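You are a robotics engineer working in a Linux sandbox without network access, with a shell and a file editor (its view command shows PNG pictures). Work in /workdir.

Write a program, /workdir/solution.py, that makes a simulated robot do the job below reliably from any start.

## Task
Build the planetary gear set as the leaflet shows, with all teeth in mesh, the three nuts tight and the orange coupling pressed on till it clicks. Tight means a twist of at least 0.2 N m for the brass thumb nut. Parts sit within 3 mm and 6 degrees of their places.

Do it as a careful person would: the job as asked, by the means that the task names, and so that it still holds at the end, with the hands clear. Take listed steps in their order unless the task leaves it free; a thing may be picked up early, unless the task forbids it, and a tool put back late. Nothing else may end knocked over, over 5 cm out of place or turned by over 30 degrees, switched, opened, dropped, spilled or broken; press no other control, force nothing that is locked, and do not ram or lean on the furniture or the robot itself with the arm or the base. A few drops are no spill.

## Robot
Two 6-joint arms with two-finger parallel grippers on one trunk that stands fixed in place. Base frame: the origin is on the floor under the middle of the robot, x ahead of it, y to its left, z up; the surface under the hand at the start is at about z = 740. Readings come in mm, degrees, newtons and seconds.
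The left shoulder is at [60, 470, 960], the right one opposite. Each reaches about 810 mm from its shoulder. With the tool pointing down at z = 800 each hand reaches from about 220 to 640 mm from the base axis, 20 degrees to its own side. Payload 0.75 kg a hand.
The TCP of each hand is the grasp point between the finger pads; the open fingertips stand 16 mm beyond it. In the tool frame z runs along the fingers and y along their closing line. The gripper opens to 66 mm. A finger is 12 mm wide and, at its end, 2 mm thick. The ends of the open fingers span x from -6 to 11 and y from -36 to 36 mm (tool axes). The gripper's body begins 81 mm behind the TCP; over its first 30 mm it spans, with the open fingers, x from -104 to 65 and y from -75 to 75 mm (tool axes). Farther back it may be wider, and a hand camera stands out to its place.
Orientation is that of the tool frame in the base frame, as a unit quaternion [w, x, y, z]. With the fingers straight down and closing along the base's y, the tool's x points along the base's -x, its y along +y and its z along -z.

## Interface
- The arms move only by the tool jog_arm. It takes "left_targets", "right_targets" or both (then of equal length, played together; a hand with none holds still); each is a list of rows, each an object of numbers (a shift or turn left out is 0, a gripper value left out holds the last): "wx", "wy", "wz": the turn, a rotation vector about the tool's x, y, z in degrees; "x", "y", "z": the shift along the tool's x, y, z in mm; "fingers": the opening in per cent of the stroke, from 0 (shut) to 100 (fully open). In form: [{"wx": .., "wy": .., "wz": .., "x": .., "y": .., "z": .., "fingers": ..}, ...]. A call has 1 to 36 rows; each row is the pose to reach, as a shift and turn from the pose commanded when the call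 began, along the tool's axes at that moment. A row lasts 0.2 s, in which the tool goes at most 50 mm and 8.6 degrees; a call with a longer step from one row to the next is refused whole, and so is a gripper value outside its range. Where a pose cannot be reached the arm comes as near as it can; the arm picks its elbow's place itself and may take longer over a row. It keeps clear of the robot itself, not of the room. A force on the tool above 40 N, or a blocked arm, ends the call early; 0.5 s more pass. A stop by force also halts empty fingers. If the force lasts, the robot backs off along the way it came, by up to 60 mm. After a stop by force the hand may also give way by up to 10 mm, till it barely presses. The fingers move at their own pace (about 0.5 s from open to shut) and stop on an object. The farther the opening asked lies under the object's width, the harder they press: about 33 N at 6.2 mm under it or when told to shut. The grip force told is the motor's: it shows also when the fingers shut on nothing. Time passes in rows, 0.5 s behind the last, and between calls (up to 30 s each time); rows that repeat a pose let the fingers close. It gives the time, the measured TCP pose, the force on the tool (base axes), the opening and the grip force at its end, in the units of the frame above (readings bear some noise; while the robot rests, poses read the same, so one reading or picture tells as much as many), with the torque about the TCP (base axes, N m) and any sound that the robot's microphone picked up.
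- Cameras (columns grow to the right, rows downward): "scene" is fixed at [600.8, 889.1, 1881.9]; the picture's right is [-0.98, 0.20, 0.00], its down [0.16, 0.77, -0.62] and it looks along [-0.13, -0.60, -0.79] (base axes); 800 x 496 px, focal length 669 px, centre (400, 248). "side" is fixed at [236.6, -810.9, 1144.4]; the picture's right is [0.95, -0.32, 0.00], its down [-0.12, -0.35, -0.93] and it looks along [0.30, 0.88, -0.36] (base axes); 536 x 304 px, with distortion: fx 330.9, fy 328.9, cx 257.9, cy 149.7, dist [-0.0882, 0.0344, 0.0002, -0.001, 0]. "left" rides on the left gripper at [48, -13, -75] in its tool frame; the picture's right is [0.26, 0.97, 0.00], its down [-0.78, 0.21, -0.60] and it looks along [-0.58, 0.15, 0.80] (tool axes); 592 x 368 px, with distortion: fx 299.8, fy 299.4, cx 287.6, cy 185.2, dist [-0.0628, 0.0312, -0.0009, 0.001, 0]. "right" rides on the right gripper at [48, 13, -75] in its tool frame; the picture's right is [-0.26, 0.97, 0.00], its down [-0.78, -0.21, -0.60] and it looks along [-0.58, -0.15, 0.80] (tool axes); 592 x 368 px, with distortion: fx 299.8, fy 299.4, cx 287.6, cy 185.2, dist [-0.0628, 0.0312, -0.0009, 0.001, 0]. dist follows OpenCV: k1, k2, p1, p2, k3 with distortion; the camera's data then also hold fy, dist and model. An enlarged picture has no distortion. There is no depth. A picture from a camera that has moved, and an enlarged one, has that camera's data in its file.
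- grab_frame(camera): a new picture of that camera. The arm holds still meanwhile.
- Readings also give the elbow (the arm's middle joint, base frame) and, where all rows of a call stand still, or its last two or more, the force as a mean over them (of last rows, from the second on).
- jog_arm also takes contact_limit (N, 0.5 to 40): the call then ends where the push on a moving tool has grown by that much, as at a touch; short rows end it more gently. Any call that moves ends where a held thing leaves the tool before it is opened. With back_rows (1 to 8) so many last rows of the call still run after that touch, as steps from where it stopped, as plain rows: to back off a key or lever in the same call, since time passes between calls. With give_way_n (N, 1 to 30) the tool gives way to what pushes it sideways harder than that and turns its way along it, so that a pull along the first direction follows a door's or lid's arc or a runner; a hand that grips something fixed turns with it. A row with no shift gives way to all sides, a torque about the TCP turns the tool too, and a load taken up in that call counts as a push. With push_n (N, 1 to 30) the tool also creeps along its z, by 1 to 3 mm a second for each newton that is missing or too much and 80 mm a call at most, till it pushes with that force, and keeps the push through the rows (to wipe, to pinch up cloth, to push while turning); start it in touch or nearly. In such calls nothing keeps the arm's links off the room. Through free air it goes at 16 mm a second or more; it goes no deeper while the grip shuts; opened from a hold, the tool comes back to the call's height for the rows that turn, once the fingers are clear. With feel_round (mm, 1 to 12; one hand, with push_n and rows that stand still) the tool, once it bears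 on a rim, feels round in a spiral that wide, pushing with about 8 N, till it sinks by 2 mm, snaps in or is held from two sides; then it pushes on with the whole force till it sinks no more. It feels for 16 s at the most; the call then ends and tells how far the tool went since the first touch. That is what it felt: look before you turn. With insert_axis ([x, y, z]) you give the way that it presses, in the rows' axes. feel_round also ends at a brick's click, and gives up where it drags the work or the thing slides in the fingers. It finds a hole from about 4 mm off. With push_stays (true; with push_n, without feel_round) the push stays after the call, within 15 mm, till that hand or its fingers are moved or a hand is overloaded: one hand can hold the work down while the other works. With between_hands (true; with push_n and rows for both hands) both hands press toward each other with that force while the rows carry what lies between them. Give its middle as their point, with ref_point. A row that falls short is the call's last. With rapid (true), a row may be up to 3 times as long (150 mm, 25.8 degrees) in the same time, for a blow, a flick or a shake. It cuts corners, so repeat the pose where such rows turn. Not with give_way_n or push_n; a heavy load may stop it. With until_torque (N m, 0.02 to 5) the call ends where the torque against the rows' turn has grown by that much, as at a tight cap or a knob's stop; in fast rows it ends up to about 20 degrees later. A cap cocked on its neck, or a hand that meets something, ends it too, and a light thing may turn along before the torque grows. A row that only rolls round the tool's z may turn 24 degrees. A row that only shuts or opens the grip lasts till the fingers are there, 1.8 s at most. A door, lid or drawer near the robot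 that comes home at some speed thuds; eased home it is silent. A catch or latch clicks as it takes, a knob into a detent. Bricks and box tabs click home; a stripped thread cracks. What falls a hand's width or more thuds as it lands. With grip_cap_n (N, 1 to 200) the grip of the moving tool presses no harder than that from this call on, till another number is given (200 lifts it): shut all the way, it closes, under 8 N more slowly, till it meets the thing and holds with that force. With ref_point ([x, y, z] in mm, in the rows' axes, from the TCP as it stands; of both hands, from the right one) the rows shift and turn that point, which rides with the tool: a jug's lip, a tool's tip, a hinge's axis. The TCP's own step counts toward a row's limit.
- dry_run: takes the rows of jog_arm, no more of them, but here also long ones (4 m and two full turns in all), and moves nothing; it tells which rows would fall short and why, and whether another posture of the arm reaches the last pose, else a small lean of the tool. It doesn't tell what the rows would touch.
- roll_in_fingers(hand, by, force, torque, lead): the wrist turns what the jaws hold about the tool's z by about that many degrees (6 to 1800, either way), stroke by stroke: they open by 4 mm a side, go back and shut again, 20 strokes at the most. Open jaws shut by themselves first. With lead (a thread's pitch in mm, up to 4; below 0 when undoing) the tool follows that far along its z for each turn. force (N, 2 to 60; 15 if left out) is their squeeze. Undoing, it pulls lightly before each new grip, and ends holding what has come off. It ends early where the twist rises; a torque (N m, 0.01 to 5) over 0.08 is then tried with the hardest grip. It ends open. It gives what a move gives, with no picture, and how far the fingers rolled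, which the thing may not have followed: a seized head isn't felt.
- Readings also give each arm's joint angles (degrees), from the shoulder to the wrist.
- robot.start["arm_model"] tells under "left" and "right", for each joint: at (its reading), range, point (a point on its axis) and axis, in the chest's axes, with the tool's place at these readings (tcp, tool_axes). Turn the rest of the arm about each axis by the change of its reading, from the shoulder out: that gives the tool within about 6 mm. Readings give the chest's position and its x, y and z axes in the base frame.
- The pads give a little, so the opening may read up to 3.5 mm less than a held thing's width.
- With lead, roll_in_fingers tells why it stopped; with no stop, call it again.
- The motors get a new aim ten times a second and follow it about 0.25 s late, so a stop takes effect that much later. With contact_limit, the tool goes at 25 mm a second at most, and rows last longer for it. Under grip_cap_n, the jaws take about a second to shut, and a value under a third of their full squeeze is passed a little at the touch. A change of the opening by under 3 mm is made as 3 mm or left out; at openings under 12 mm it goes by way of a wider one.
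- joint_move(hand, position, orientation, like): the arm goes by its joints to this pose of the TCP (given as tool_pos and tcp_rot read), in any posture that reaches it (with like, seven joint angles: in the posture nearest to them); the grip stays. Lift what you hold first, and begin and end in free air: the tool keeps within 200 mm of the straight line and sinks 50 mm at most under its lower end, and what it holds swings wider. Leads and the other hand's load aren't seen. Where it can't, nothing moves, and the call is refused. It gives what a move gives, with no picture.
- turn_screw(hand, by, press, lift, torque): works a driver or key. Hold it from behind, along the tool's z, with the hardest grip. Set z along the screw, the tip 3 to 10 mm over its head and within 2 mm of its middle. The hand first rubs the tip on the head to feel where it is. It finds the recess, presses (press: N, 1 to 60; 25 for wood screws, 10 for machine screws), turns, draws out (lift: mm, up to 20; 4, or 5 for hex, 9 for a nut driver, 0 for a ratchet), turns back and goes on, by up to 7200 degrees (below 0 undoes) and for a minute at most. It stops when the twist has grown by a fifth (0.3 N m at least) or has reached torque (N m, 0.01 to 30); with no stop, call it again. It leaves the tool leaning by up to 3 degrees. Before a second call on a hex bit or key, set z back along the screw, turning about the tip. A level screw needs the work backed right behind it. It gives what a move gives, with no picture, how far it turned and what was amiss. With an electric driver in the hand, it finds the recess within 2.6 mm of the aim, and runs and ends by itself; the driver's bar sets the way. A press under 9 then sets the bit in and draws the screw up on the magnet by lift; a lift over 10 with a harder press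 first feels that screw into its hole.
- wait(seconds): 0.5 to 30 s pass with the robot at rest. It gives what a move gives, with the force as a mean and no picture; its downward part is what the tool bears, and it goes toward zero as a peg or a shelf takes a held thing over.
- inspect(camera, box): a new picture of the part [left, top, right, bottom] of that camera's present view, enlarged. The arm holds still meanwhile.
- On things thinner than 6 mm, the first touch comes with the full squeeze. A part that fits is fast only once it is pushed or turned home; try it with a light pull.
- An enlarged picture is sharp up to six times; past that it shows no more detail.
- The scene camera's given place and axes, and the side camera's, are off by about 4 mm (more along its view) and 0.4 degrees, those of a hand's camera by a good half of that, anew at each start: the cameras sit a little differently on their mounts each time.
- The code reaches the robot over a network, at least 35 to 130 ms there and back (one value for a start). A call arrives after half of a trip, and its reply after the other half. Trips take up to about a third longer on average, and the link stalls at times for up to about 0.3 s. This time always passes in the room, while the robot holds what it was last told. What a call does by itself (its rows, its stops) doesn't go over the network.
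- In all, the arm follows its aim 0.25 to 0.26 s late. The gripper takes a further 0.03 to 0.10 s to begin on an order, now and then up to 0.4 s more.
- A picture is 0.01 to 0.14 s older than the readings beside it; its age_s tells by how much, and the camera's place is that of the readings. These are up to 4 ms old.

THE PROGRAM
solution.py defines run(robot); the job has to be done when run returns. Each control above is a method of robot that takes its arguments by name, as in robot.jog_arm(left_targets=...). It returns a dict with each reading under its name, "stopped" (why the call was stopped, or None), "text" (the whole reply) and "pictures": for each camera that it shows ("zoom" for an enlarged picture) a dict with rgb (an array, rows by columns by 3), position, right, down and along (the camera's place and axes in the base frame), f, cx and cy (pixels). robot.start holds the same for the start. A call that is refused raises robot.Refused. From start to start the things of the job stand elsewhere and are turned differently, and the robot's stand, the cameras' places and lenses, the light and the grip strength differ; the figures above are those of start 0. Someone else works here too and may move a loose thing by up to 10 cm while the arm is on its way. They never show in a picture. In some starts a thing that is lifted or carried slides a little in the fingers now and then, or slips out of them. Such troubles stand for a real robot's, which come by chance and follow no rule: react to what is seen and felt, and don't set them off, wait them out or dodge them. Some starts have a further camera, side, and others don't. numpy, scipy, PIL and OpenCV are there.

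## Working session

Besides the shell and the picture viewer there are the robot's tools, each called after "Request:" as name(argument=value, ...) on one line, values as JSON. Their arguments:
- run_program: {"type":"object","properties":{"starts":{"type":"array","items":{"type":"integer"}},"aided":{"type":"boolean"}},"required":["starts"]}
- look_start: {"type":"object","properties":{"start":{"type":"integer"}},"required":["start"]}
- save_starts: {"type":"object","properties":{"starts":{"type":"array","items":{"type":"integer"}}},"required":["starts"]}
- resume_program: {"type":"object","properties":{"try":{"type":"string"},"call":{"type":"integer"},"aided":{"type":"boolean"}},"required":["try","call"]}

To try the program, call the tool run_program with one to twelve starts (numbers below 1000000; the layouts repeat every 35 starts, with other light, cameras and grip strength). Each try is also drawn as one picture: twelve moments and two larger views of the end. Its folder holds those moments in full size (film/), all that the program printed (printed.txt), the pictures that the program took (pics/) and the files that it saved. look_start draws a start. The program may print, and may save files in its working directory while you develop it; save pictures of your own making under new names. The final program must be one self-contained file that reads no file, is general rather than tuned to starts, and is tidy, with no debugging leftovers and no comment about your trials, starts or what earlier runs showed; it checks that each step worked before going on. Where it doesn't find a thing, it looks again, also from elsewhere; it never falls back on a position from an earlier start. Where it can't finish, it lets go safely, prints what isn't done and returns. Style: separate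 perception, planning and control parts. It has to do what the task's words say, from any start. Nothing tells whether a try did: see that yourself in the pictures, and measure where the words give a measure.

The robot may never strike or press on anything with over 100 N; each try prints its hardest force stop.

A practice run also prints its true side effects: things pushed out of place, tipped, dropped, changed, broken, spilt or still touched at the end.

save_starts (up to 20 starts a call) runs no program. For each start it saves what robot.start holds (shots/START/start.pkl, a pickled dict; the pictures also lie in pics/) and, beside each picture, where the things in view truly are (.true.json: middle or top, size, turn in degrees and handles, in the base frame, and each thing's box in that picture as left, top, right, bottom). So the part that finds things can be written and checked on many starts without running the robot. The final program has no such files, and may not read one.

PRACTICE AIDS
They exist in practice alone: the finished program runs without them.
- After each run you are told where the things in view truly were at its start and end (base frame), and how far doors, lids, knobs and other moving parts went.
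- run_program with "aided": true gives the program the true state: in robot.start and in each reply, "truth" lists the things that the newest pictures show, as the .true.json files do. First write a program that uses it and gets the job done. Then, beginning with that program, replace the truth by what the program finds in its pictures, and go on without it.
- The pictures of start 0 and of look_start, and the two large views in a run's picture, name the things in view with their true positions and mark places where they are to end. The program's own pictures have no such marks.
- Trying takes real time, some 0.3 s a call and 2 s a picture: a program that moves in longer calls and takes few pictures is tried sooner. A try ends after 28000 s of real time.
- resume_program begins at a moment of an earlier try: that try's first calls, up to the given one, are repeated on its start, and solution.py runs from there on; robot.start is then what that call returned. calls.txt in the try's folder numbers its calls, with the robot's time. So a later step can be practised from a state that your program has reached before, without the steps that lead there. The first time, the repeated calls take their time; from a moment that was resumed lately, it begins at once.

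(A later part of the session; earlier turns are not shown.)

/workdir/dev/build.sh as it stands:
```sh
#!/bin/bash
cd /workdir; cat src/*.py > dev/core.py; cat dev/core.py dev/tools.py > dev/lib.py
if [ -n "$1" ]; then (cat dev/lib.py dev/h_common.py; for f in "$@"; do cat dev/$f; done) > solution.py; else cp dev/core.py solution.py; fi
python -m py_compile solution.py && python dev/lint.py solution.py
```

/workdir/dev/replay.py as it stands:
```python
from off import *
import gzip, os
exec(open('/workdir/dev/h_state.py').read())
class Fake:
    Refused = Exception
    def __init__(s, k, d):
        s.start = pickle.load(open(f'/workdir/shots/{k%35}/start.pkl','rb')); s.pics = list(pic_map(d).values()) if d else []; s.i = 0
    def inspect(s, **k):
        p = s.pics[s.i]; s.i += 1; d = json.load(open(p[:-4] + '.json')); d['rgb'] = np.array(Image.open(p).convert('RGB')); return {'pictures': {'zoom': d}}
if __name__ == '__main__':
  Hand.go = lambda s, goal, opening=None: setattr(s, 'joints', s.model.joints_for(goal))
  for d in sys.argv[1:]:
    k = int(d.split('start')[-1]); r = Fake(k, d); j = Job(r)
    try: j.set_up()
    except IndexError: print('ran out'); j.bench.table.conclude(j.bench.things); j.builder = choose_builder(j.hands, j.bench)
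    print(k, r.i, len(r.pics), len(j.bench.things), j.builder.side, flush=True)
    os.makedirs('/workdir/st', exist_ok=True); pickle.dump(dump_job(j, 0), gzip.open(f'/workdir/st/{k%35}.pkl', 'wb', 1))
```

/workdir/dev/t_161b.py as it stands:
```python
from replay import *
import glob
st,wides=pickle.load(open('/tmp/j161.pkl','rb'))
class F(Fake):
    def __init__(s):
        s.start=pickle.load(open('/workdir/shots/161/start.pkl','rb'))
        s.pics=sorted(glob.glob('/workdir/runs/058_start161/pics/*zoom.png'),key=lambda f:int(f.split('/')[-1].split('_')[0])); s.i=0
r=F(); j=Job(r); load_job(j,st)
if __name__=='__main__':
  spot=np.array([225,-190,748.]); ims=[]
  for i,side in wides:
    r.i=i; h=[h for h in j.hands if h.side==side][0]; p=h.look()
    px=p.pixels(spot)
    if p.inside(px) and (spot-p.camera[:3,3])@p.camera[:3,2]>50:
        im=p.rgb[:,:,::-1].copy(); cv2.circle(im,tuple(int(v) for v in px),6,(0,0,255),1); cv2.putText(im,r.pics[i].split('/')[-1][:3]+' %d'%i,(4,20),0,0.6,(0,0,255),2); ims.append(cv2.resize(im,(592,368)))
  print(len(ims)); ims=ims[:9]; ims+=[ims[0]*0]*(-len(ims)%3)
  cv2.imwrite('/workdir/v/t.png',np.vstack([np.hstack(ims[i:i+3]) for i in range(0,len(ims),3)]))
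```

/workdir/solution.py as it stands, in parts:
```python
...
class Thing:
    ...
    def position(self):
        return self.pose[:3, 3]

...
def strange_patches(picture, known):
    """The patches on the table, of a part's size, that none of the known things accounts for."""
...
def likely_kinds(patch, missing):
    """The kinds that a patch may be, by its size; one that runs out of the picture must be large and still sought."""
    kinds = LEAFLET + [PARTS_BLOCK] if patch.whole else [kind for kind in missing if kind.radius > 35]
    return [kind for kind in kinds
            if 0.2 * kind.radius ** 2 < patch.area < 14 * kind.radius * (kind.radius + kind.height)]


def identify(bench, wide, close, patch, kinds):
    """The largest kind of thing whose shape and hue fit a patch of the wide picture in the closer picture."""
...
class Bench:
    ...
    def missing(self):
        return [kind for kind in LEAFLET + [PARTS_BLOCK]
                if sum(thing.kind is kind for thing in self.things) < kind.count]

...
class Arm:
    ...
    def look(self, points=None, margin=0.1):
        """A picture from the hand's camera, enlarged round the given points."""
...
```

View /workdir/v/t.png

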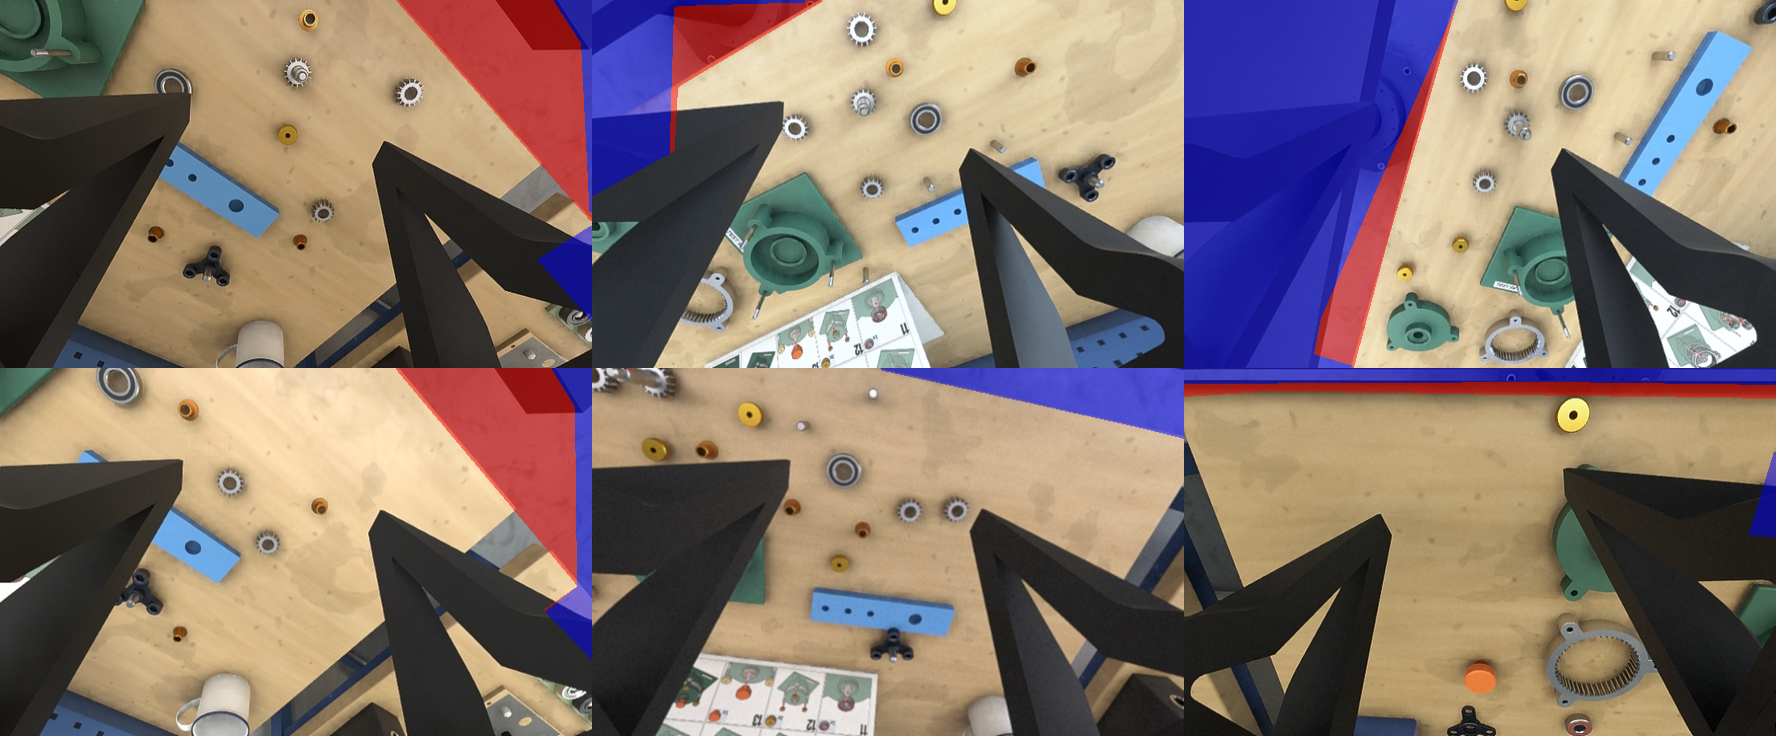

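```bash
cd /workdir/dev; export OMP_NUM_THREADS=1; ./build.sh; diff /tmp/solution_058.py ../solution.py
cat > t_161d.py <<'EOF'
from t_161b import *
h=[h for h in j.hands if h.side=='right'][0]
for i in (56,113,124,126):
    r.i=i; p=h.look()
    for q in strange_patches(p,j.bench.things):
        if q.spot[0]<260 and q.whole:
            ks=likely_kinds(q,j.bench.missing()); t=identify(j.bench,p,p,q,ks) if ks else None
            print(i,q.spot[:2].round(),round(q.area),[k.name for k in ks],t and (t.kind.name,t.position.round()))
EOF
python t_161d.py; timeout 300 python t_reg.py ../runs/058_start161 | tail -32
```

```text
709c709
<         bare = opened(~self.odd & ~self.fingers, 3)
---
>         bare, light = opened(~self.odd & ~self.fingers, 3), self.tone[..., 1]
711a712
>             bare &= light > np.percentile(light[bare], 70) - 0.7            # the dark frame has the table's hue
960,961c961,964
<     found = []
<     for patch in patches_in(picture, bulk) + patches_in(picture, mask & ~bulk):
---
>     patches, found = patches_in(picture, bulk) + patches_in(picture, mask & ~bulk), []
>     for strip in [patch for patch in patches if patch.radius >= 160]:       # a part may touch the table's front edge
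>         patches += [patch for patch in patches_in(picture, opened(strip.mask, 4)) if patch.spot[0] < 260]
>     for patch in patches:
56 [ 218. -185.] 147 ['large bearing', 'planet pin', 'bronze bush', 'planet gear', 'sun gear shaft', 'small bearing', 'thumb nut', 'orange coupling'] None
56 [ 206. -184.] 99 ['large bearing', 'planet pin', 'bronze bush', 'planet gear', 'sun gear shaft', 'small bearing', 'thumb nut', 'orange coupling'] None
113 [ 212. -185.] 517 ['large bearing', 'planet carrier', 'planet pin', 'bronze bush', 'planet gear', 'sun gear shaft', 'carrier top', 'small bearing', 'thumb nut', 'orange coupling'] None
124 [ 210. -186.] 790 ['large bearing', 'planet carrier', 'planet pin', 'bronze bush', 'planet gear', 'sun gear shaft', 'carrier top', 'small bearing', 'thumb nut', 'orange coupling'] ('thumb nut', array([ 206., -185.,  740.]))
126 [ 206. -185.] 796 ['large bearing', 'planet carrier', 'planet pin', 'bronze bush', 'planet gear', 'sun gear shaft', 'carrier top', 'small bearing', 'thumb nut', 'orange coupling'] ('thumb nut', array([ 206., -185.,  740.]))
126 [ 191. -402.] 263 ['large bearing', 'planet pin', 'bronze bush', 'planet gear', 'sun gear shaft', 'small bearing', 'thumb nut', 'orange coupling'] None
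126 [ 191. -331.] 95 ['large bearing', 'planet pin', 'bronze bush', 'planet gear', 'sun gear shaft', 'small bearing', 'thumb nut', 'orange coupling'] None
   + 20 [195. 548.] 137 17 True
   - 20 [186. 572.] 1984 86 False
   - 26 [174. -31.] 5546 178 False
   + 57 [ 218. -185.] 147 10 True
   + 57 [ 206. -184.] 99 8 True
   - 59 [191.  13.] 5856 187 False
   - 62 [178. 275.] 2993 95 False
   - 69 [183. 474.] 3417 158 False
   + 89 [188. 244.] 1506 121 False
   - 89 [186. 250.] 3201 127 False
   + 106 [194. 404.] 1860 197 False
   + 108 [ 293. -551.] 14233 176 False
   - 108 [ 284. -548.] 14897 184 False
   + 114 [ 212. -185.] 517 19 True
   - 122 [184.  50.] 1308 90 False
   + 123 [ 250. -547.] 7915 134 False
   - 123 [ 236. -542.] 8508 147 False
   + 125 [ 210. -186.] 790 22 True
   - 125 [ 174. -190.] 5403 105 False
   + 127 [ 206. -185.] 796 23 True
   + 127 [ 191. -402.] 263 46 True
   + 127 [ 191. -331.] 95 20 True
   - 128 [183.   1.] 4304 142 False
   - 128 [ 182. -261.] 1786 85 False
   + 155 [193. 425.] 129 25 True
   + 155 [193. 278.] 107 21 True
   + 155 [193. 380.] 79 16 True
   + 155 [193. 347.] 77 15 True
   + 155 [193. 319.] 54 12 True
   - 156 [185.  21.] 5257 154 False
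   - 156 [181. 259.] 1597 80 False
161 157 22 ['thumb nut']
```

```bash
cd /workdir; cp solution.py /tmp/solution_059.py; rm -rf /tmp/src_059; cp -r src /tmp/src_059; awk 'length>120' solution.py | wc -l; grep -n "open(\|pickle\|truth" solution.py | head
```

```text
0
```

Request:
run_program(starts=[196,167,168,169,170,171,172,173,174,175,176,177])

```text
start 196: the program ran to its end; ended at 1167 s after 742 calls; force stops 0; side effects: none; picture: runs/061_start196/film.png
truly, at the start (base frame, mm): gear housing middle [445.0, 100.0, 790.0], turned -95.0 degrees; large bearing middle [283.0, 121.0, 746.0], turned 42.0 degrees; planet carrier middle [324.0, 382.0, 762.0], turned 175.0 degrees; planet pin middle [380.0, 238.0, 756.0], turned 173.0 degrees; bronze bush middle [540.0, 220.0, 749.0], turned -174.0 degrees; planet gear middle [255.0, 211.0, 748.0], turned -102.0 degrees; planet pin middle [559.0, 160.0, 756.0], turned -178.0 degrees; bronze bush middle [578.0, 333.0, 749.0], turned -90.0 degrees; planet gear middle [406.0, 514.0, 748.0], turned 43.0 degrees; planet pin middle [606.0, 176.0, 756.0], turned 163.0 degrees; bronze bush middle [377.0, 273.0, 749.0], turned -178.0 degrees; planet gear middle [253.0, 299.0, 748.0], turned 121.0 degrees; ring gear middle [469.0, -107.0, 749.0], turned -85.0 degrees; sun gear shaft middle [275.0, -8.0, 775.0], turned -60.0 degrees; carrier top middle [611.0, -255.0, 745.0], turned 65.0 degrees; housing cover middle [310.0, -117.0, 756.0], turned -88.0 degrees
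truly, at the end (base frame, mm): gear housing middle [423.0, 116.0, 790.0], turned -95.0 degrees; planet carrier middle [415.0, 109.0, 793.0], turned -156.0 degrees; planet pin middle [446.0, 95.0, 802.0], turned 163.0 degrees; bronze bush middle [426.0, 142.0, 803.0], turned 157.0 degrees; planet pin middle [426.0, 142.0, 802.0], turned -168.0 degrees; bronze bush middle [446.0, 95.0, 803.0], turned -119.0 degrees; planet gear middle [446.0, 95.0, 804.0], turned -18.0 degrees; planet pin middle [395.0, 100.0, 802.0], turned 142.0 degrees; bronze bush middle [395.0, 100.0, 803.0], turned 151.0 degrees; ring gear middle [414.0, 108.0, 803.0], turned 25.0 degrees; sun gear shaft middle [423.0, 112.0, 831.0], turned -29.0 degrees; carrier top middle [424.0, 120.0, 816.0], turned 84.0 degrees; housing cover middle [414.0, 108.0, 828.0], turned 25.0 degrees; small bearing middle [423.0, 112.0, 844.0], turned -69.0 degrees; brass thumb nut middle [363.0, 84.0, 838.0], turned -164.0 degrees; brass thumb nut middle [428.0, 178.0, 838.0], turned -146.0 degrees
Trying again: the large bearing is not where it was.
Trying again: the planet pin is not where it was.
Trying again: the planet pin is not where it was.
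Stopping: the thumb nut cannot be taken.
Not mounted: thumb nut, orange coupling.

start 167: the program ran to its end; ended at 1588 s after 1020 calls; force stops 10, the hardest at 40 N; side effects: none; picture: runs/061_start167/film.png
truly, at the start (base frame, mm): gear housing middle [531.0, -8.0, 790.0], turned -95.0 degrees; large bearing middle [446.0, 161.0, 746.0], turned 1.0 degrees; planet carrier middle [766.0, 325.0, 762.0], turned 114.0 degrees; planet pin middle [561.0, 112.0, 756.0], turned -26.0 degrees; bronze bush middle [521.0, 183.0, 749.0], turned 116.0 degrees; planet gear middle [364.0, 169.0, 748.0], turned 72.0 degrees; planet pin middle [674.0, 87.0, 756.0], turned 110.0 degrees; bronze bush middle [301.0, 110.0, 749.0], turned -114.0 degrees; planet gear middle [638.0, 454.0, 748.0], turned 49.0 degrees; planet pin middle [355.0, 367.0, 756.0], turned -119.0 degrees; bronze bush middle [535.0, 291.0, 749.0], turned 161.0 degrees; planet gear middle [404.0, 295.0, 748.0], turned -166.0 degrees; ring gear middle [570.0, -195.0, 749.0], turned -90.0 degrees; sun gear shaft middle [368.0, 104.0, 775.0], turned -171.0 degrees; carrier top middle [729.0, -251.0, 745.0], turned -106.0 degrees; housing cover middle [419.0, -193.0, 756.0], turned -91.0 degrees
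truly, at the end (base frame, mm): gear housing middle [432.0, 150.0, 790.0], turned -94.0 degrees; large bearing middle [432.0, 146.0, 776.0], turned -3.0 degrees; planet carrier middle [439.0, 142.0, 793.0], turned -31.0 degrees; planet pin middle [458.0, 131.0, 802.0], turned -28.0 degrees; bronze bush middle [405.0, 132.0, 803.0], turned 87.0 degrees; planet gear middle [405.0, 132.0, 804.0], turned 94.0 degrees; planet pin middle [433.0, 176.0, 802.0], turned 152.0 degrees; bronze bush middle [433.0, 176.0, 803.0], turned -127.0 degrees; planet gear middle [458.0, 130.0, 804.0], turned -2.0 degrees; planet pin middle [406.0, 132.0, 802.0], turned -153.0 degrees; bronze bush middle [457.0, 130.0, 803.0], turned 142.0 degrees; planet gear middle [433.0, 176.0, 804.0], turned 166.0 degrees; ring gear middle [432.0, 156.0, 803.0], turned -94.0 degrees; sun gear shaft middle [432.0, 146.0, 831.0], turned -157.0 degrees; carrier top middle [425.0, 142.0, 816.0], turned -152.0 degrees; housing cover middle [433.0, 156.0, 828.0], turned -94.0 degrees
The gear set is built.

start 168: the program ran to its end; ended at 1622 s after 1051 calls; force stops 22, the hardest at 40 N; side effects: none; picture: runs/061_start168/film.png
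truly, at the start (base frame, mm): gear housing middle [499.0, 10.0, 790.0], turned -90.0 degrees; large bearing middle [376.0, 187.0, 746.0], turned -42.0 degrees; planet carrier middle [637.0, 232.0, 762.0], turned -126.0 degrees; planet pin middle [322.0, 35.0, 756.0], turned -114.0 degrees; bronze bush middle [478.0, 340.0, 749.0], turned 127.0 degrees; planet gear middle [473.0, 278.0, 748.0], turned -45.0 degrees; planet pin middle [718.0, 334.0, 756.0], turned -153.0 degrees; bronze bush middle [629.0, -33.0, 749.0], turned 139.0 degrees; planet gear middle [386.0, 259.0, 748.0], turned 37.0 degrees; planet pin middle [300.0, -55.0, 756.0], turned -137.0 degrees; bronze bush middle [385.0, 324.0, 749.0], turned 34.0 degrees; planet gear middle [286.0, 254.0, 748.0], turned -4.0 degrees; ring gear middle [537.0, -199.0, 749.0], turned -165.0 degrees; sun gear shaft middle [367.0, -42.0, 775.0], turned -140.0 degrees; carrier top middle [549.0, -379.0, 745.0], turned -4.0 degrees; housing cover middle [366.0, -202.0, 756.0], turned -90.0 degrees
truly, at the end (base frame, mm): gear housing middle [422.0, -128.0, 790.0], turned -89.0 degrees; large bearing middle [422.0, -131.0, 776.0], turned -88.0 degrees; planet carrier middle [416.0, -136.0, 793.0], turned -145.0 degrees; planet pin middle [450.0, -144.0, 802.0], turned -113.0 degrees; bronze bush middle [398.0, -149.0, 803.0], turned 60.0 degrees; planet gear middle [398.0, -149.0, 804.0], turned -98.0 degrees; planet pin middle [419.0, -102.0, 802.0], turned 166.0 degrees; bronze bush middle [450.0, -144.0, 803.0], turned 168.0 degrees; planet gear middle [419.0, -102.0, 804.0], turned 22.0 degrees; planet pin middle [398.0, -149.0, 802.0], turned -153.0 degrees; bronze bush middle [420.0, -102.0, 803.0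], turned -23.0 degrees; planet gear middle [450.0, -144.0, 804.0], turned -99.0 degrees; ring gear middle [431.0, -136.0, 803.0], turned 151.0 degrees; sun gear shaft middle [422.0, -131.0, 831.0], turned -166.0 degrees; carrier top middle [421.0, -124.0, 816.0], turned 96.0 degrees; housing cover middle [422.0, -121.0, 828.0], turned -89.0 degrees
Trying again: the planet pin is not where it was.
Trying again: the planet pin does not sit in its place.
Trying again: the thumb nut slipped out of the fingers.
Trying again: the thumb nut slipped out of the fingers.
The gear set is built.

start 169: the program ran to its end; ended at 1570 s after 1024 calls; force stops 1, the hardest at 40 N; side effects: none; picture: runs/061_start169/film.png
truly, at the start (base frame, mm): gear housing middle [514.0, 133.0, 790.0], turned 163.0 degrees; large bearing middle [438.0, 460.0, 746.0], turned 27.0 degrees; planet carrier middle [627.0, 468.0, 762.0], turned 15.0 degrees; planet pin middle [363.0, 221.0, 756.0], turned -77.0 degrees; bronze bush middle [331.0, 467.0, 749.0], turned -24.0 degrees; planet gear middle [313.0, 89.0, 748.0], turned -123.0 degrees; planet pin middle [480.0, 359.0, 756.0], turned 151.0 degrees; bronze bush middle [464.0, 577.0, 749.0], turned -100.0 degrees; planet gear middle [559.0, 556.0, 748.0], turned 120.0 degrees; planet pin middle [645.0, 377.0, 756.0], turned -101.0 degrees; bronze bush middle [304.0, 409.0, 749.0], turned 59.0 degrees; planet gear middle [362.0, 384.0, 748.0], turned 38.0 degrees; ring gear middle [549.0, -104.0, 749.0], turned 103.0 degrees; sun gear shaft middle [317.0, 168.0, 775.0], turned 97.0 degrees; carrier top middle [301.0, -350.0, 745.0], turned 57.0 degrees; housing cover middle [353.0, -55.0, 756.0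], turned -85.0 degrees
truly, at the end (base frame, mm): gear housing middle [466.0, 161.0, 790.0], turned 160.0 degrees; large bearing middle [462.0, 162.0, 776.0], turned -9.0 degrees; planet carrier middle [470.0, 161.0, 793.0], turned -6.0 degrees; planet pin middle [450.0, 189.0, 802.0], turned -61.0 degrees; bronze bush middle [450.0, 189.0, 803.0], turned -51.0 degrees; planet gear middle [450.0, 189.0, 804.0], turned -107.0 degrees; planet pin middle [492.0, 159.0, 802.0], turned 142.0 degrees; bronze bush middle [492.0, 159.0, 803.0], turned -137.0 degrees; planet gear middle [492.0, 159.0, 804.0], turned 110.0 degrees; planet pin middle [445.0, 138.0, 802.0], turned -152.0 degrees; bronze bush middle [444.0, 138.0, 803.0], turned 39.0 degrees; planet gear middle [444.0, 138.0, 804.0], turned 85.0 degrees; ring gear middle [471.0, 158.0, 803.0], turned 160.0 degrees; sun gear shaft middle [462.0, 162.0, 831.0], turned 118.0 degrees; carrier top middle [459.0, 169.0, 816.0], turned 114.0 degrees; housing cover middle [460.0, 171.0, 828.0], turned -80.0 degrees
Trying again: the planet gear does not sit in its place.
Trying again: the housing cover is not where it was.
Trying again: the carrier top slipped out of the fingers.
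The gear set is built.

start 170: the program ran to its end; ended at 1564 s after 958 calls; force stops 7, the hardest at 40 N; side effects: none; picture: runs/061_start170/film.png
truly, at the start (base frame, mm): gear housing middle [490.0, -14.0, 790.0], turned -91.0 degrees; large bearing middle [287.0, -30.0, 746.0], turned 82.0 degrees; planet carrier middle [670.0, 359.0, 762.0], turned 25.0 degrees; planet pin middle [450.0, 169.0, 756.0], turned 73.0 degrees; bronze bush middle [313.0, 52.0, 749.0], turned -162.0 degrees; planet gear middle [321.0, 108.0, 748.0], turned 37.0 degrees; planet pin middle [392.0, 93.0, 756.0], turned 73.0 degrees; bronze bush middle [354.0, 350.0, 749.0], turned -93.0 degrees; planet gear middle [284.0, 347.0, 748.0], turned 134.0 degrees; planet pin middle [442.0, 310.0, 756.0], turned 72.0 degrees; bronze bush middle [480.0, 434.0, 749.0], turned 72.0 degrees; planet gear middle [274.0, 219.0, 748.0], turned -151.0 degrees; ring gear middle [540.0, -210.0, 749.0], turned -142.0 degrees; sun gear shaft middle [397.0, 154.0, 775.0], turned 134.0 degrees; carrier top middle [503.0, -405.0, 745.0], turned -24.0 degrees; housing cover middle [323.0, -240.0, 756.0], turned -91.0 degrees
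truly, at the end (base frame, mm): gear housing middle [386.0, 132.0, 790.0], turned -91.0 degrees; large bearing middle [386.0, 128.0, 776.0], turned 100.0 degrees; planet carrier middle [393.0, 124.0, 793.0], turned -33.0 degrees; planet pin middle [360.0, 113.0, 803.0], turned 58.0 degrees; bronze bush middle [361.0, 114.0, 803.0], turned -113.0 degrees; planet gear middle [412.0, 112.0, 804.0], turned 55.0 degrees; planet pin middle [412.0, 111.0, 802.0], turned 103.0 degrees; bronze bush middle [413.0, 111.0, 803.0], turned -117.0 degrees; planet gear middle [361.0, 114.0, 804.0], turned 152.0 degrees; planet pin middle [388.0, 157.0, 802.0], turned 48.0 degrees; bronze bush middle [388.0, 157.0, 803.0], turned 29.0 degrees; planet gear middle [388.0, 157.0, 804.0], turned -161.0 degrees; ring gear middle [387.0, 138.0, 803.0], turned -91.0 degrees; sun gear shaft middle [387.0, 128.0, 831.0], turned 144.0 degrees; carrier top middle [387.0, 134.0, 816.0], turned 88.0 degrees; housing cover middle [387.0, 138.0, 828.0], turned -91.0 degrees
The gear set is built.

start 171: the program ran to its end; ended at 1468 s after 891 calls; force stops 5, the hardest at 40 N; side effects: none; picture: runs/061_start171/film.png
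truly, at the start (base frame, mm): gear housing middle [518.0, 43.0, 790.0], turned -83.0 degrees; large bearing middle [397.0, 405.0, 746.0], turned 28.0 degrees; planet carrier middle [628.0, 445.0, 762.0], turned 111.0 degrees; planet pin middle [434.0, 318.0, 756.0], turned -54.0 degrees; bronze bush middle [370.0, 17.0, 749.0], turned 172.0 degrees; planet gear middle [313.0, 340.0, 748.0], turned -167.0 degrees; planet pin middle [616.0, 332.0, 756.0], turned -94.0 degrees; bronze bush middle [614.0, 210.0, 749.0], turned -122.0 degrees; planet gear middle [476.0, 193.0, 748.0], turned 141.0 degrees; planet pin middle [408.0, 203.0, 756.0], turned 129.0 degrees; bronze bush middle [280.0, 263.0, 749.0], turned 55.0 degrees; planet gear middle [313.0, 424.0, 748.0], turned 17.0 degrees; ring gear middle [539.0, -315.0, 749.0], turned -66.0 degrees; sun gear shaft middle [332.0, 88.0, 775.0], turned -119.0 degrees; carrier top middle [296.0, -344.0, 745.0], turned 5.0 degrees; housing cover middle [363.0, -188.0, 756.0], turned -85.0 degrees
truly, at the end (base frame, mm): gear housing middle [393.0, 134.0, 790.0], turned -87.0 degrees; large bearing middle [393.0, 130.0, 776.0], turned -7.0 degrees; planet carrier middle [393.0, 137.0, 793.0], turned 95.0 degrees; planet pin middle [391.0, 159.0, 802.0], turned -75.0 degrees; bronze bush middle [390.0, 159.0, 803.0], turned -98.0 degrees; planet gear middle [390.0, 160.0, 804.0], turned 173.0 degrees; planet pin middle [368.0, 113.0, 802.0], turned -161.0 degrees; bronze bush middle [368.0, 113.0, 803.0], turned -147.0 degrees; planet gear middle [420.0, 117.0, 804.0], turned 125.0 degrees; planet pin middle [420.0, 117.0, 802.0], turned 126.0 degrees; bronze bush middle [420.0, 117.0, 803.0], turned 70.0 degrees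; planet gear middle [368.0, 113.0, 804.0], turned 29.0 degrees; ring gear middle [393.0, 140.0, 803.0], turned -87.0 degrees; sun gear shaft middle [393.0, 130.0, 831.0], turned -105.0 degrees; carrier top middle [392.0, 137.0, 816.0], turned 95.0 degrees; housing cover middle [392.0, 140.0, 828.0], turned -87.0 degrees
Trying again: the ring gear is not where it was.
The gear set is built.

start 172: the program ran to its end; ended at 1525 s after 955 calls; force stops 48, the hardest at 40 N; side effects: none; picture: runs/061_start172/film.png
truly, at the start (base frame, mm): gear housing middle [555.0, 8.0, 790.0], turned -90.0 degrees; large bearing middle [355.0, 365.0, 746.0], turned -65.0 degrees; planet carrier middle [705.0, 341.0, 762.0], turned 30.0 degrees; planet pin middle [528.0, 207.0, 756.0], turned -85.0 degrees; bronze bush middle [317.0, 104.0, 749.0], turned -151.0 degrees; planet gear middle [370.0, 16.0, 748.0], turned -36.0 degrees; planet pin middle [546.0, 389.0, 756.0], turned 90.0 degrees; bronze bush middle [344.0, 152.0, 749.0], turned -45.0 degrees; planet gear middle [514.0, 309.0, 748.0], turned 62.0 degrees; planet pin middle [393.0, 68.0, 756.0], turned -145.0 degrees; bronze bush middle [606.0, 440.0, 749.0], turned 113.0 degrees; planet gear middle [408.0, 113.0, 748.0], turned -26.0 degrees; ring gear middle [601.0, -210.0, 749.0], turned 87.0 degrees; sun gear shaft middle [441.0, 256.0, 775.0], turned 39.0 degrees; carrier top middle [745.0, -317.0, 745.0], turned -92.0 degrees; housing cover middle [426.0, -189.0, 756.0], turned -73.0 degrees
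truly, at the end (base frame, mm): gear housing middle [447.0, -144.0, 790.0], turned -86.0 degrees; large bearing middle [447.0, -148.0, 776.0], turned -127.0 degrees; planet carrier middle [453.0, -152.0, 793.0], turned -28.0 degrees; planet pin middle [473.0, -162.0, 802.0], turned -128.0 degrees; bronze bush middle [422.0, -164.0, 803.0], turned -177.0 degrees; planet gear middle [422.0, -164.0, 804.0], turned -60.0 degrees; bronze bush middle [446.0, -118.0, 803.0], turned -100.0 degrees; planet gear middle [473.0, -162.0, 804.0], turned -34.0 degrees; planet pin middle [421.0, -164.0, 802.0], turned -173.0 degrees; planet gear middle [446.0, -118.0, 804.0], turned -35.0 degrees; ring gear middle [456.0, -152.0, 803.0], turned 154.0 degrees; sun gear shaft middle [447.0, -148.0, 831.0], turned 4.0 degrees; carrier top middle [453.0, -151.0, 816.0], turned -28.0 degrees; housing cover middle [438.0, -153.0, 828.0], turned 34.0 degrees; small bearing middle [446.0, -148.0, 844.0], turned 102.0 degrees; brass thumb nut middle [686.0, 103.0, 747.0], turned 97.0 degrees
Stopping: the thumb nut cannot be taken.
Not mounted: thumb nut, orange coupling.

start 173: the program ran to its end; ended at 1515 s after 946 calls; force stops 1, the hardest at 40 N; side effects: none; picture: runs/061_start173/film.png
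truly, at the start (base frame, mm): gear housing middle [492.0, 153.0, 790.0], turned -92.0 degrees; large bearing middle [323.0, 147.0, 746.0], turned -24.0 degrees; planet carrier middle [628.0, 512.0, 762.0], turned -53.0 degrees; planet pin middle [419.0, 331.0, 756.0], turned -36.0 degrees; bronze bush middle [283.0, 236.0, 749.0], turned 63.0 degrees; planet gear middle [472.0, 594.0, 748.0], turned 136.0 degrees; planet pin middle [407.0, 386.0, 756.0], turned -73.0 degrees; bronze bush middle [374.0, 257.0, 749.0], turned 135.0 degrees; planet gear middle [252.0, 321.0, 748.0], turned -157.0 degrees; planet pin middle [386.0, 155.0, 756.0], turned -60.0 degrees; bronze bush middle [312.0, 413.0, 749.0], turned 102.0 degrees; planet gear middle [395.0, 513.0, 748.0], turned 15.0 degrees; ring gear middle [537.0, -21.0, 749.0], turned -86.0 degrees; sun gear shaft middle [469.0, 440.0, 775.0], turned -117.0 degrees; carrier top middle [705.0, -140.0, 745.0], turned 36.0 degrees; housing cover middle [340.0, -49.0, 756.0], turned -85.0 degrees
truly, at the end (base frame, mm): gear housing middle [452.0, 193.0, 790.0], turned -91.0 degrees; large bearing middle [452.0, 189.0, 776.0], turned 5.0 degrees; planet carrier middle [446.0, 186.0, 793.0], turned -154.0 degrees; planet pin middle [455.0, 219.0, 802.0], turned -65.0 degrees; bronze bush middle [478.0, 173.0, 803.0], turned 73.0 degrees; planet gear middle [478.0, 173.0, 804.0], turned 83.0 degrees; planet pin middle [426.0, 176.0, 802.0], turned -118.0 degrees; bronze bush middle [454.0, 219.0, 803.0], turned 134.0 degrees; planet gear middle [426.0, 176.0, 804.0], turned -133.0 degrees; planet pin middle [478.0, 173.0, 802.0], turned -53.0 degrees; bronze bush middle [426.0, 176.0, 803.0], turned 58.0 degrees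; planet gear middle [454.0, 219.0, 804.0], turned -38.0 degrees; ring gear middle [444.0, 184.0, 803.0], turned 29.0 degrees; sun gear shaft middle [452.0, 190.0, 831.0], turned -148.0 degrees; carrier top middle [453.0, 197.0, 816.0], turned 87.0 degrees; housing cover middle [452.0, 199.0, 828.0], turned -91.0 degrees
Trying again: the large bearing slipped out of the fingers.
Trying again: the planet gear slipped out of the fingers.
Trying again: the carrier top slipped out of the fingers.
The gear set is built.

start 174: the program ran to its end; ended at 826 s after 528 calls; force stops 0; side effects: none; picture: runs/061_start174/film.png
truly, at the start (base frame, mm): gear housing middle [496.0, 108.0, 790.0], turned -87.0 degrees; large bearing middle [326.0, 203.0, 746.0], turned -127.0 degrees; planet carrier middle [561.0, 523.0, 762.0], turned 93.0 degrees; planet pin middle [465.0, 241.0, 756.0], turned -150.0 degrees; bronze bush middle [390.0, 368.0, 749.0], turned -120.0 degrees; planet gear middle [420.0, 302.0, 748.0], turned 83.0 degrees; planet pin middle [548.0, 384.0, 760.0], turned -54.0 degrees; bronze bush middle [325.0, 527.0, 749.0], turned 47.0 degrees; planet gear middle [335.0, 86.0, 748.0], turned -164.0 degrees; planet pin middle [607.0, 144.0, 756.0], turned 70.0 degrees; bronze bush middle [294.0, 365.0, 749.0], turned -152.0 degrees; planet gear middle [323.0, 437.0, 748.0], turned -90.0 degrees; ring gear middle [503.0, -191.0, 749.0], turned -168.0 degrees; sun gear shaft middle [367.0, 7.0, 775.0], turned -174.0 degrees; carrier top middle [394.0, -370.0, 745.0], turned -162.0 degrees; housing cover middle [320.0, -114.0, 756.0], turned -162.0 degrees
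truly, at the end (base frame, mm): gear housing middle [398.0, 128.0, 790.0], turned -93.0 degrees; large bearing middle [369.0, 195.0, 758.0], turned -120.0 degrees; planet carrier middle [561.0, 523.0, 762.0], turned 93.0 degrees; planet pin middle [465.0, 241.0, 756.0], turned -150.0 degrees; bronze bush middle [390.0, 368.0, 749.0], turned -120.0 degrees; planet gear middle [420.0, 302.0, 748.0], turned 83.0 degrees; planet pin middle [548.0, 384.0, 760.0], turned -54.0 degrees; bronze bush middle [325.0, 527.0, 749.0], turned 47.0 degrees; planet gear middle [461.0, 361.0, 748.0], turned -128.0 degrees; planet pin middle [607.0, 144.0, 756.0], turned 70.0 degrees; bronze bush middle [294.0, 365.0, 749.0], turned -152.0 degrees; planet gear middle [323.0, 437.0, 748.0], turned -90.0 degrees; ring gear middle [503.0, -191.0, 749.0], turned -168.0 degrees; sun gear shaft middle [411.0, 501.0, 775.0], turned -106.0 degrees; carrier top middle [394.0, -370.0, 745.0], turned -162.0 degrees; housing cover middle [320.0, -114.0, 756.0], turned -162.0 degrees
Trying again: the large bearing does not sit in its place.
Stopping: no large bearing was found standing.
Not mounted: large bearing, planet carrier, planet pin, bronze bush, planet gear, ring gear, sun gear shaft, carrier top, housing cover, small bearing, thumb nut, orange coupling.

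start 175: the program ran to its end; ended at 1411 s after 894 calls; force stops 6, the hardest at 40 N; side effects: none; picture: runs/061_start175/film.png
truly, at the start (base frame, mm): gear housing middle [489.0, 44.0, 790.0], turned -92.0 degrees; large bearing middle [431.0, 230.0, 746.0], turned -111.0 degrees; planet carrier middle [472.0, 442.0, 762.0], turned 176.0 degrees; planet pin middle [543.0, 169.0, 756.0], turned -72.0 degrees; bronze bush middle [491.0, 276.0, 749.0], turned 170.0 degrees; planet gear middle [297.0, 392.0, 748.0], turned -13.0 degrees; planet pin middle [671.0, 353.0, 756.0], turned -100.0 degrees; bronze bush middle [373.0, 359.0, 749.0], turned -44.0 degrees; planet gear middle [324.0, -14.0, 748.0], turned -109.0 degrees; planet pin middle [438.0, 351.0, 756.0], turned 20.0 degrees; bronze bush middle [477.0, 369.0, 749.0], turned 54.0 degrees; planet gear middle [404.0, 308.0, 748.0], turned 176.0 degrees; ring gear middle [522.0, -142.0, 749.0], turned 6.0 degrees; sun gear shaft middle [278.0, 331.0, 775.0], turned 134.0 degrees; carrier top middle [599.0, -301.0, 745.0], turned 168.0 degrees; housing cover middle [318.0, -160.0, 756.0], turned -86.0 degrees
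truly, at the end (base frame, mm): gear housing middle [415.0, 133.0, 790.0], turned -92.0 degrees; large bearing middle [415.0, 130.0, 776.0], turned -123.0 degrees; planet carrier middle [415.0, 137.0, 793.0], turned 88.0 degrees; planet pin middle [440.0, 114.0, 802.0], turned -79.0 degrees; bronze bush middle [388.0, 116.0, 803.0], turned 128.0 degrees; planet gear middle [389.0, 115.0, 804.0], turned -19.0 degrees; planet pin middle [388.0, 116.0, 802.0], turned -140.0 degrees; bronze bush middle [416.0, 160.0, 803.0], turned -82.0 degrees; planet gear middle [440.0, 114.0, 804.0], turned -93.0 degrees; planet pin middle [416.0, 160.0, 802.0], turned -26.0 degrees; bronze bush middle [440.0, 114.0, 803.0], turned 22.0 degrees; planet gear middle [416.0, 160.0, 804.0], turned 147.0 degrees; ring gear middle [406.0, 125.0, 803.0], turned 28.0 degrees; sun gear shaft middle [414.0, 130.0, 831.0], turned 125.0 degrees; carrier top middle [409.0, 126.0, 816.0], turned -152.0 degrees; housing cover middle [415.0, 140.0, 828.0], turned -92.0 degrees
Trying again: the ring gear is not where it was.
The gear set is built.

start 176: the program ran to its end; ended at 1427 s after 887 calls; force stops 0; side effects: none; picture: runs/061_start176/film.png
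truly, at the start (base frame, mm): gear housing middle [481.0, 157.0, 790.0], turned -93.0 degrees; large bearing middle [362.0, 578.0, 746.0], turned -2.0 degrees; planet carrier middle [451.0, 392.0, 762.0], turned 17.0 degrees; planet pin middle [664.0, 554.0, 756.0], turned 63.0 degrees; bronze bush middle [634.0, 187.0, 749.0], turned 168.0 degrees; planet gear middle [376.0, 503.0, 748.0], turned 103.0 degrees; planet pin middle [592.0, 315.0, 756.0], turned -123.0 degrees; bronze bush middle [368.0, 384.0, 749.0], turned -138.0 degrees; planet gear middle [284.0, 470.0, 748.0], turned -98.0 degrees; planet pin middle [590.0, 162.0, 756.0], turned -52.0 degrees; bronze bush middle [363.0, 181.0, 749.0], turned 62.0 degrees; planet gear middle [353.0, 254.0, 748.0], turned 53.0 degrees; ring gear middle [546.0, -64.0, 749.0], turned 13.0 degrees; sun gear shaft middle [279.0, 390.0, 775.0], turned -138.0 degrees; carrier top middle [427.0, -276.0, 745.0], turned 95.0 degrees; housing cover middle [347.0, -86.0, 756.0], turned 148.0 degrees
truly, at the end (base frame, mm): gear housing middle [436.0, 186.0, 790.0], turned -92.0 degrees; large bearing middle [436.0, 182.0, 776.0], turned -61.0 degrees; planet carrier middle [442.0, 178.0, 793.0], turned -34.0 degrees; planet pin middle [409.0, 170.0, 802.0], turned -1.0 degrees; bronze bush middle [409.0, 170.0, 803.0], turned 123.0 degrees; planet gear middle [439.0, 213.0, 804.0], turned 57.0 degrees; planet pin middle [461.0, 166.0, 802.0], turned -146.0 degrees; bronze bush middle [461.0, 165.0, 803.0], turned -160.0 degrees; planet gear middle [409.0, 170.0, 804.0], turned -111.0 degrees; planet pin middle [439.0, 212.0, 802.0], turned -21.0 degrees; bronze bush middle [439.0, 213.0, 803.0], turned 84.0 degrees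; planet gear middle [461.0, 165.0, 804.0], turned 58.0 degrees; ring gear middle [427.0, 178.0, 803.0], turned 28.0 degrees; sun gear shaft middle [436.0, 183.0, 831.0], turned -153.0 degrees; carrier top middle [429.0, 180.0, 816.0], turned -155.0 degrees; housing cover middle [445.0, 177.0, 828.0], turned 148.0 degrees
Trying again: the carrier top is not where it was.
The gear set is built.

start 177: the program ran to its end; ended at 1514 s after 940 calls; force stops 1, the hardest at 40 N; side effects: none; picture: runs/061_start177/film.png
truly, at the start (base frame, mm): gear housing middle [502.0, 111.0, 790.0], turned -89.0 degrees; large bearing middle [347.0, 76.0, 746.0], turned -113.0 degrees; planet carrier middle [593.0, 296.0, 764.0], turned 176.0 degrees; planet pin middle [340.0, 510.0, 756.0], turned -127.0 degrees; bronze bush middle [418.0, 362.0, 749.0], turned -2.0 degrees; planet gear middle [285.0, 447.0, 748.0], turned -24.0 degrees; planet pin middle [731.0, 399.0, 756.0], turned -83.0 degrees; bronze bush middle [622.0, 211.0, 749.0], turned 23.0 degrees; planet gear middle [316.0, 234.0, 748.0], turned 75.0 degrees; planet pin middle [484.0, 235.0, 756.0], turned 84.0 degrees; bronze bush middle [421.0, 430.0, 749.0], turned -80.0 degrees; planet gear middle [679.0, 420.0, 748.0], turned -153.0 degrees; ring gear middle [541.0, -71.0, 749.0], turned 6.0 degrees; sun gear shaft middle [343.0, 303.0, 775.0], turned 169.0 degrees; carrier top middle [608.0, -201.0, 745.0], turned 78.0 degrees; housing cover middle [355.0, -117.0, 756.0], turned -86.0 degrees
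truly, at the end (base frame, mm): gear housing middle [464.0, 155.0, 790.0], turned -87.0 degrees; large bearing middle [465.0, 151.0, 776.0], turned -143.0 degrees; planet carrier middle [465.0, 158.0, 793.0], turned 90.0 degrees; planet pin middle [439.0, 135.0, 802.0], turned 176.0 degrees; bronze bush middle [465.0, 180.0, 803.0], turned -43.0 degrees; planet gear middle [465.0, 180.0, 804.0], turned -79.0 degrees; planet pin middle [465.0, 180.0, 802.0], turned -77.0 degrees; bronze bush middle [439.0, 135.0, 803.0], turned 7.0 degrees; planet gear middle [491.0, 135.0, 804.0], turned 88.0 degrees; planet pin middle [491.0, 135.0, 802.0], turned 94.0 degrees; bronze bush middle [491.0, 135.0, 803.0], turned -112.0 degrees; planet gear middle [439.0, 135.0, 804.0], turned -127.0 degrees; ring gear middle [456.0, 145.0, 803.0], turned 33.0 degrees; sun gear shaft middle [465.0, 151.0, 831.0], turned 163.0 degrees; carrier top middle [465.0, 158.0, 816.0], turned 90.0 degrees; housing cover middle [464.0, 161.0, 828.0], turned -87.0 degrees
Trying again: the ring gear is not where it was.
The gear set is built.
```

```bash
cd /workdir; grep -n "cannot be taken" -B45 -A25 src/*.py | cut -d- -f3- | head -190
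```

```text
            if self.bench.see_assembly(hand.hover(thing, plan.grasp)).score < 0.4:
                return self.find_housing_again(hand)
        else:
            hand.find_again(thing, plan.grasp)
        hand.close_on(thing, plan.grasp)
        hand.pull(thing, shift)
        if thing is self.bench.housing:
            self.find_housing_again(hand)

    def perform(self, plan):
        try:
            getattr(self if plan.action == 'drag' else plan.arm, plan.action)(plan)
        except Mishap:
            plan.thing.failures.append((plan.arm.side, plan.grasp.heading))
            self.shaken |= plan.action == 'mount'
            raise

    def bring_housing(self):
        """Takes a step toward having the housing where the builder reaches all of it; tells whether it is there."""
        for self.builder in (self.builder, self.builder.partner):
            if plan := next_step(plan_housing, self.hands, self.builder, self.bench):
                if plan.action:
                    self.perform(plan)
                return not plan.action
        raise Unfinished('the housing cannot be brought within reach')

    def advance(self, kind):
        """Takes a step toward mounting a part of this kind."""
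        bench = self.bench
        if self.shaken:
            self.check_housing()
            if bench.mounted(CARRIER) and not bench.mounted(RING):
                self.check_carrier()
            self.shaken = False
        if kind in bench.missing() and not bench.loose(kind):
            self.search(kind)
        if plan := cheapest(plan_righting(self.hands, bench, thing) for thing in bench.toppled()):
            return self.perform(plan)
        if kind in (RING, NUT) and (plan := plan_fetching(self.hands, self.builder, bench)):
            return self.perform(plan)
        if not bench.loose(kind):
            raise Unfinished(f'no {kind.name} was found standing')
        things = [thing for thing in bench.loose(kind) if bench.in_housing(thing)] or bench.loose(kind)
        plan = next_step(plan_part, self.hands, self.builder, bench, things)
        if not plan:
src/l_job.py:213:            raise Unfinished(f'the {kind.name} cannot be taken')
        ring_is_next = kind is RING and plan.action == 'mount' and not bench.in_housing(plan.thing)
        if not ring_is_next or self.builder.check_mesh():
            self.perform(plan)

    def lay_aside(self, hand, thing):
        """Lifts the part in a hand clear of the housing, and sets it down on the table."""
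        bench, thing.pose = self.bench, hand.tool @ hand.hold
        clear = bench.housing.position[2] + thing.kind.seat + thing.kind.catches[0] + 10
        hand.rise(max(15.0, (clear - thing.bounds[:, 2].min()) * bench.in_housing(thing)), 4)
        cost, place = resting_place(hand.model, bench, thing, hand.hold, np.eye(3))
        if cost == math.inf and thing.toppled:
            cost, place = resting_place(hand.model, bench, thing, hand.hold, thing.pose[:3, :3])
        if place is None:
            raise Unfinished(f'there is no room to set the {thing.kind.name} down')
        hand.set_down(place)

    def put_down(self):
        """Sets down whatever a hand still holds. A flat part that slips on the way may land anyhow."""
        for hand in self.hands:
            if thing := hand.held:
                try:
                    self.lay_aside(hand, thing)
                except Mishap:
                    if not hand.held and thing.kind in FLAT and thing in self.bench.things:
                        self.bench.lose(thing)
```

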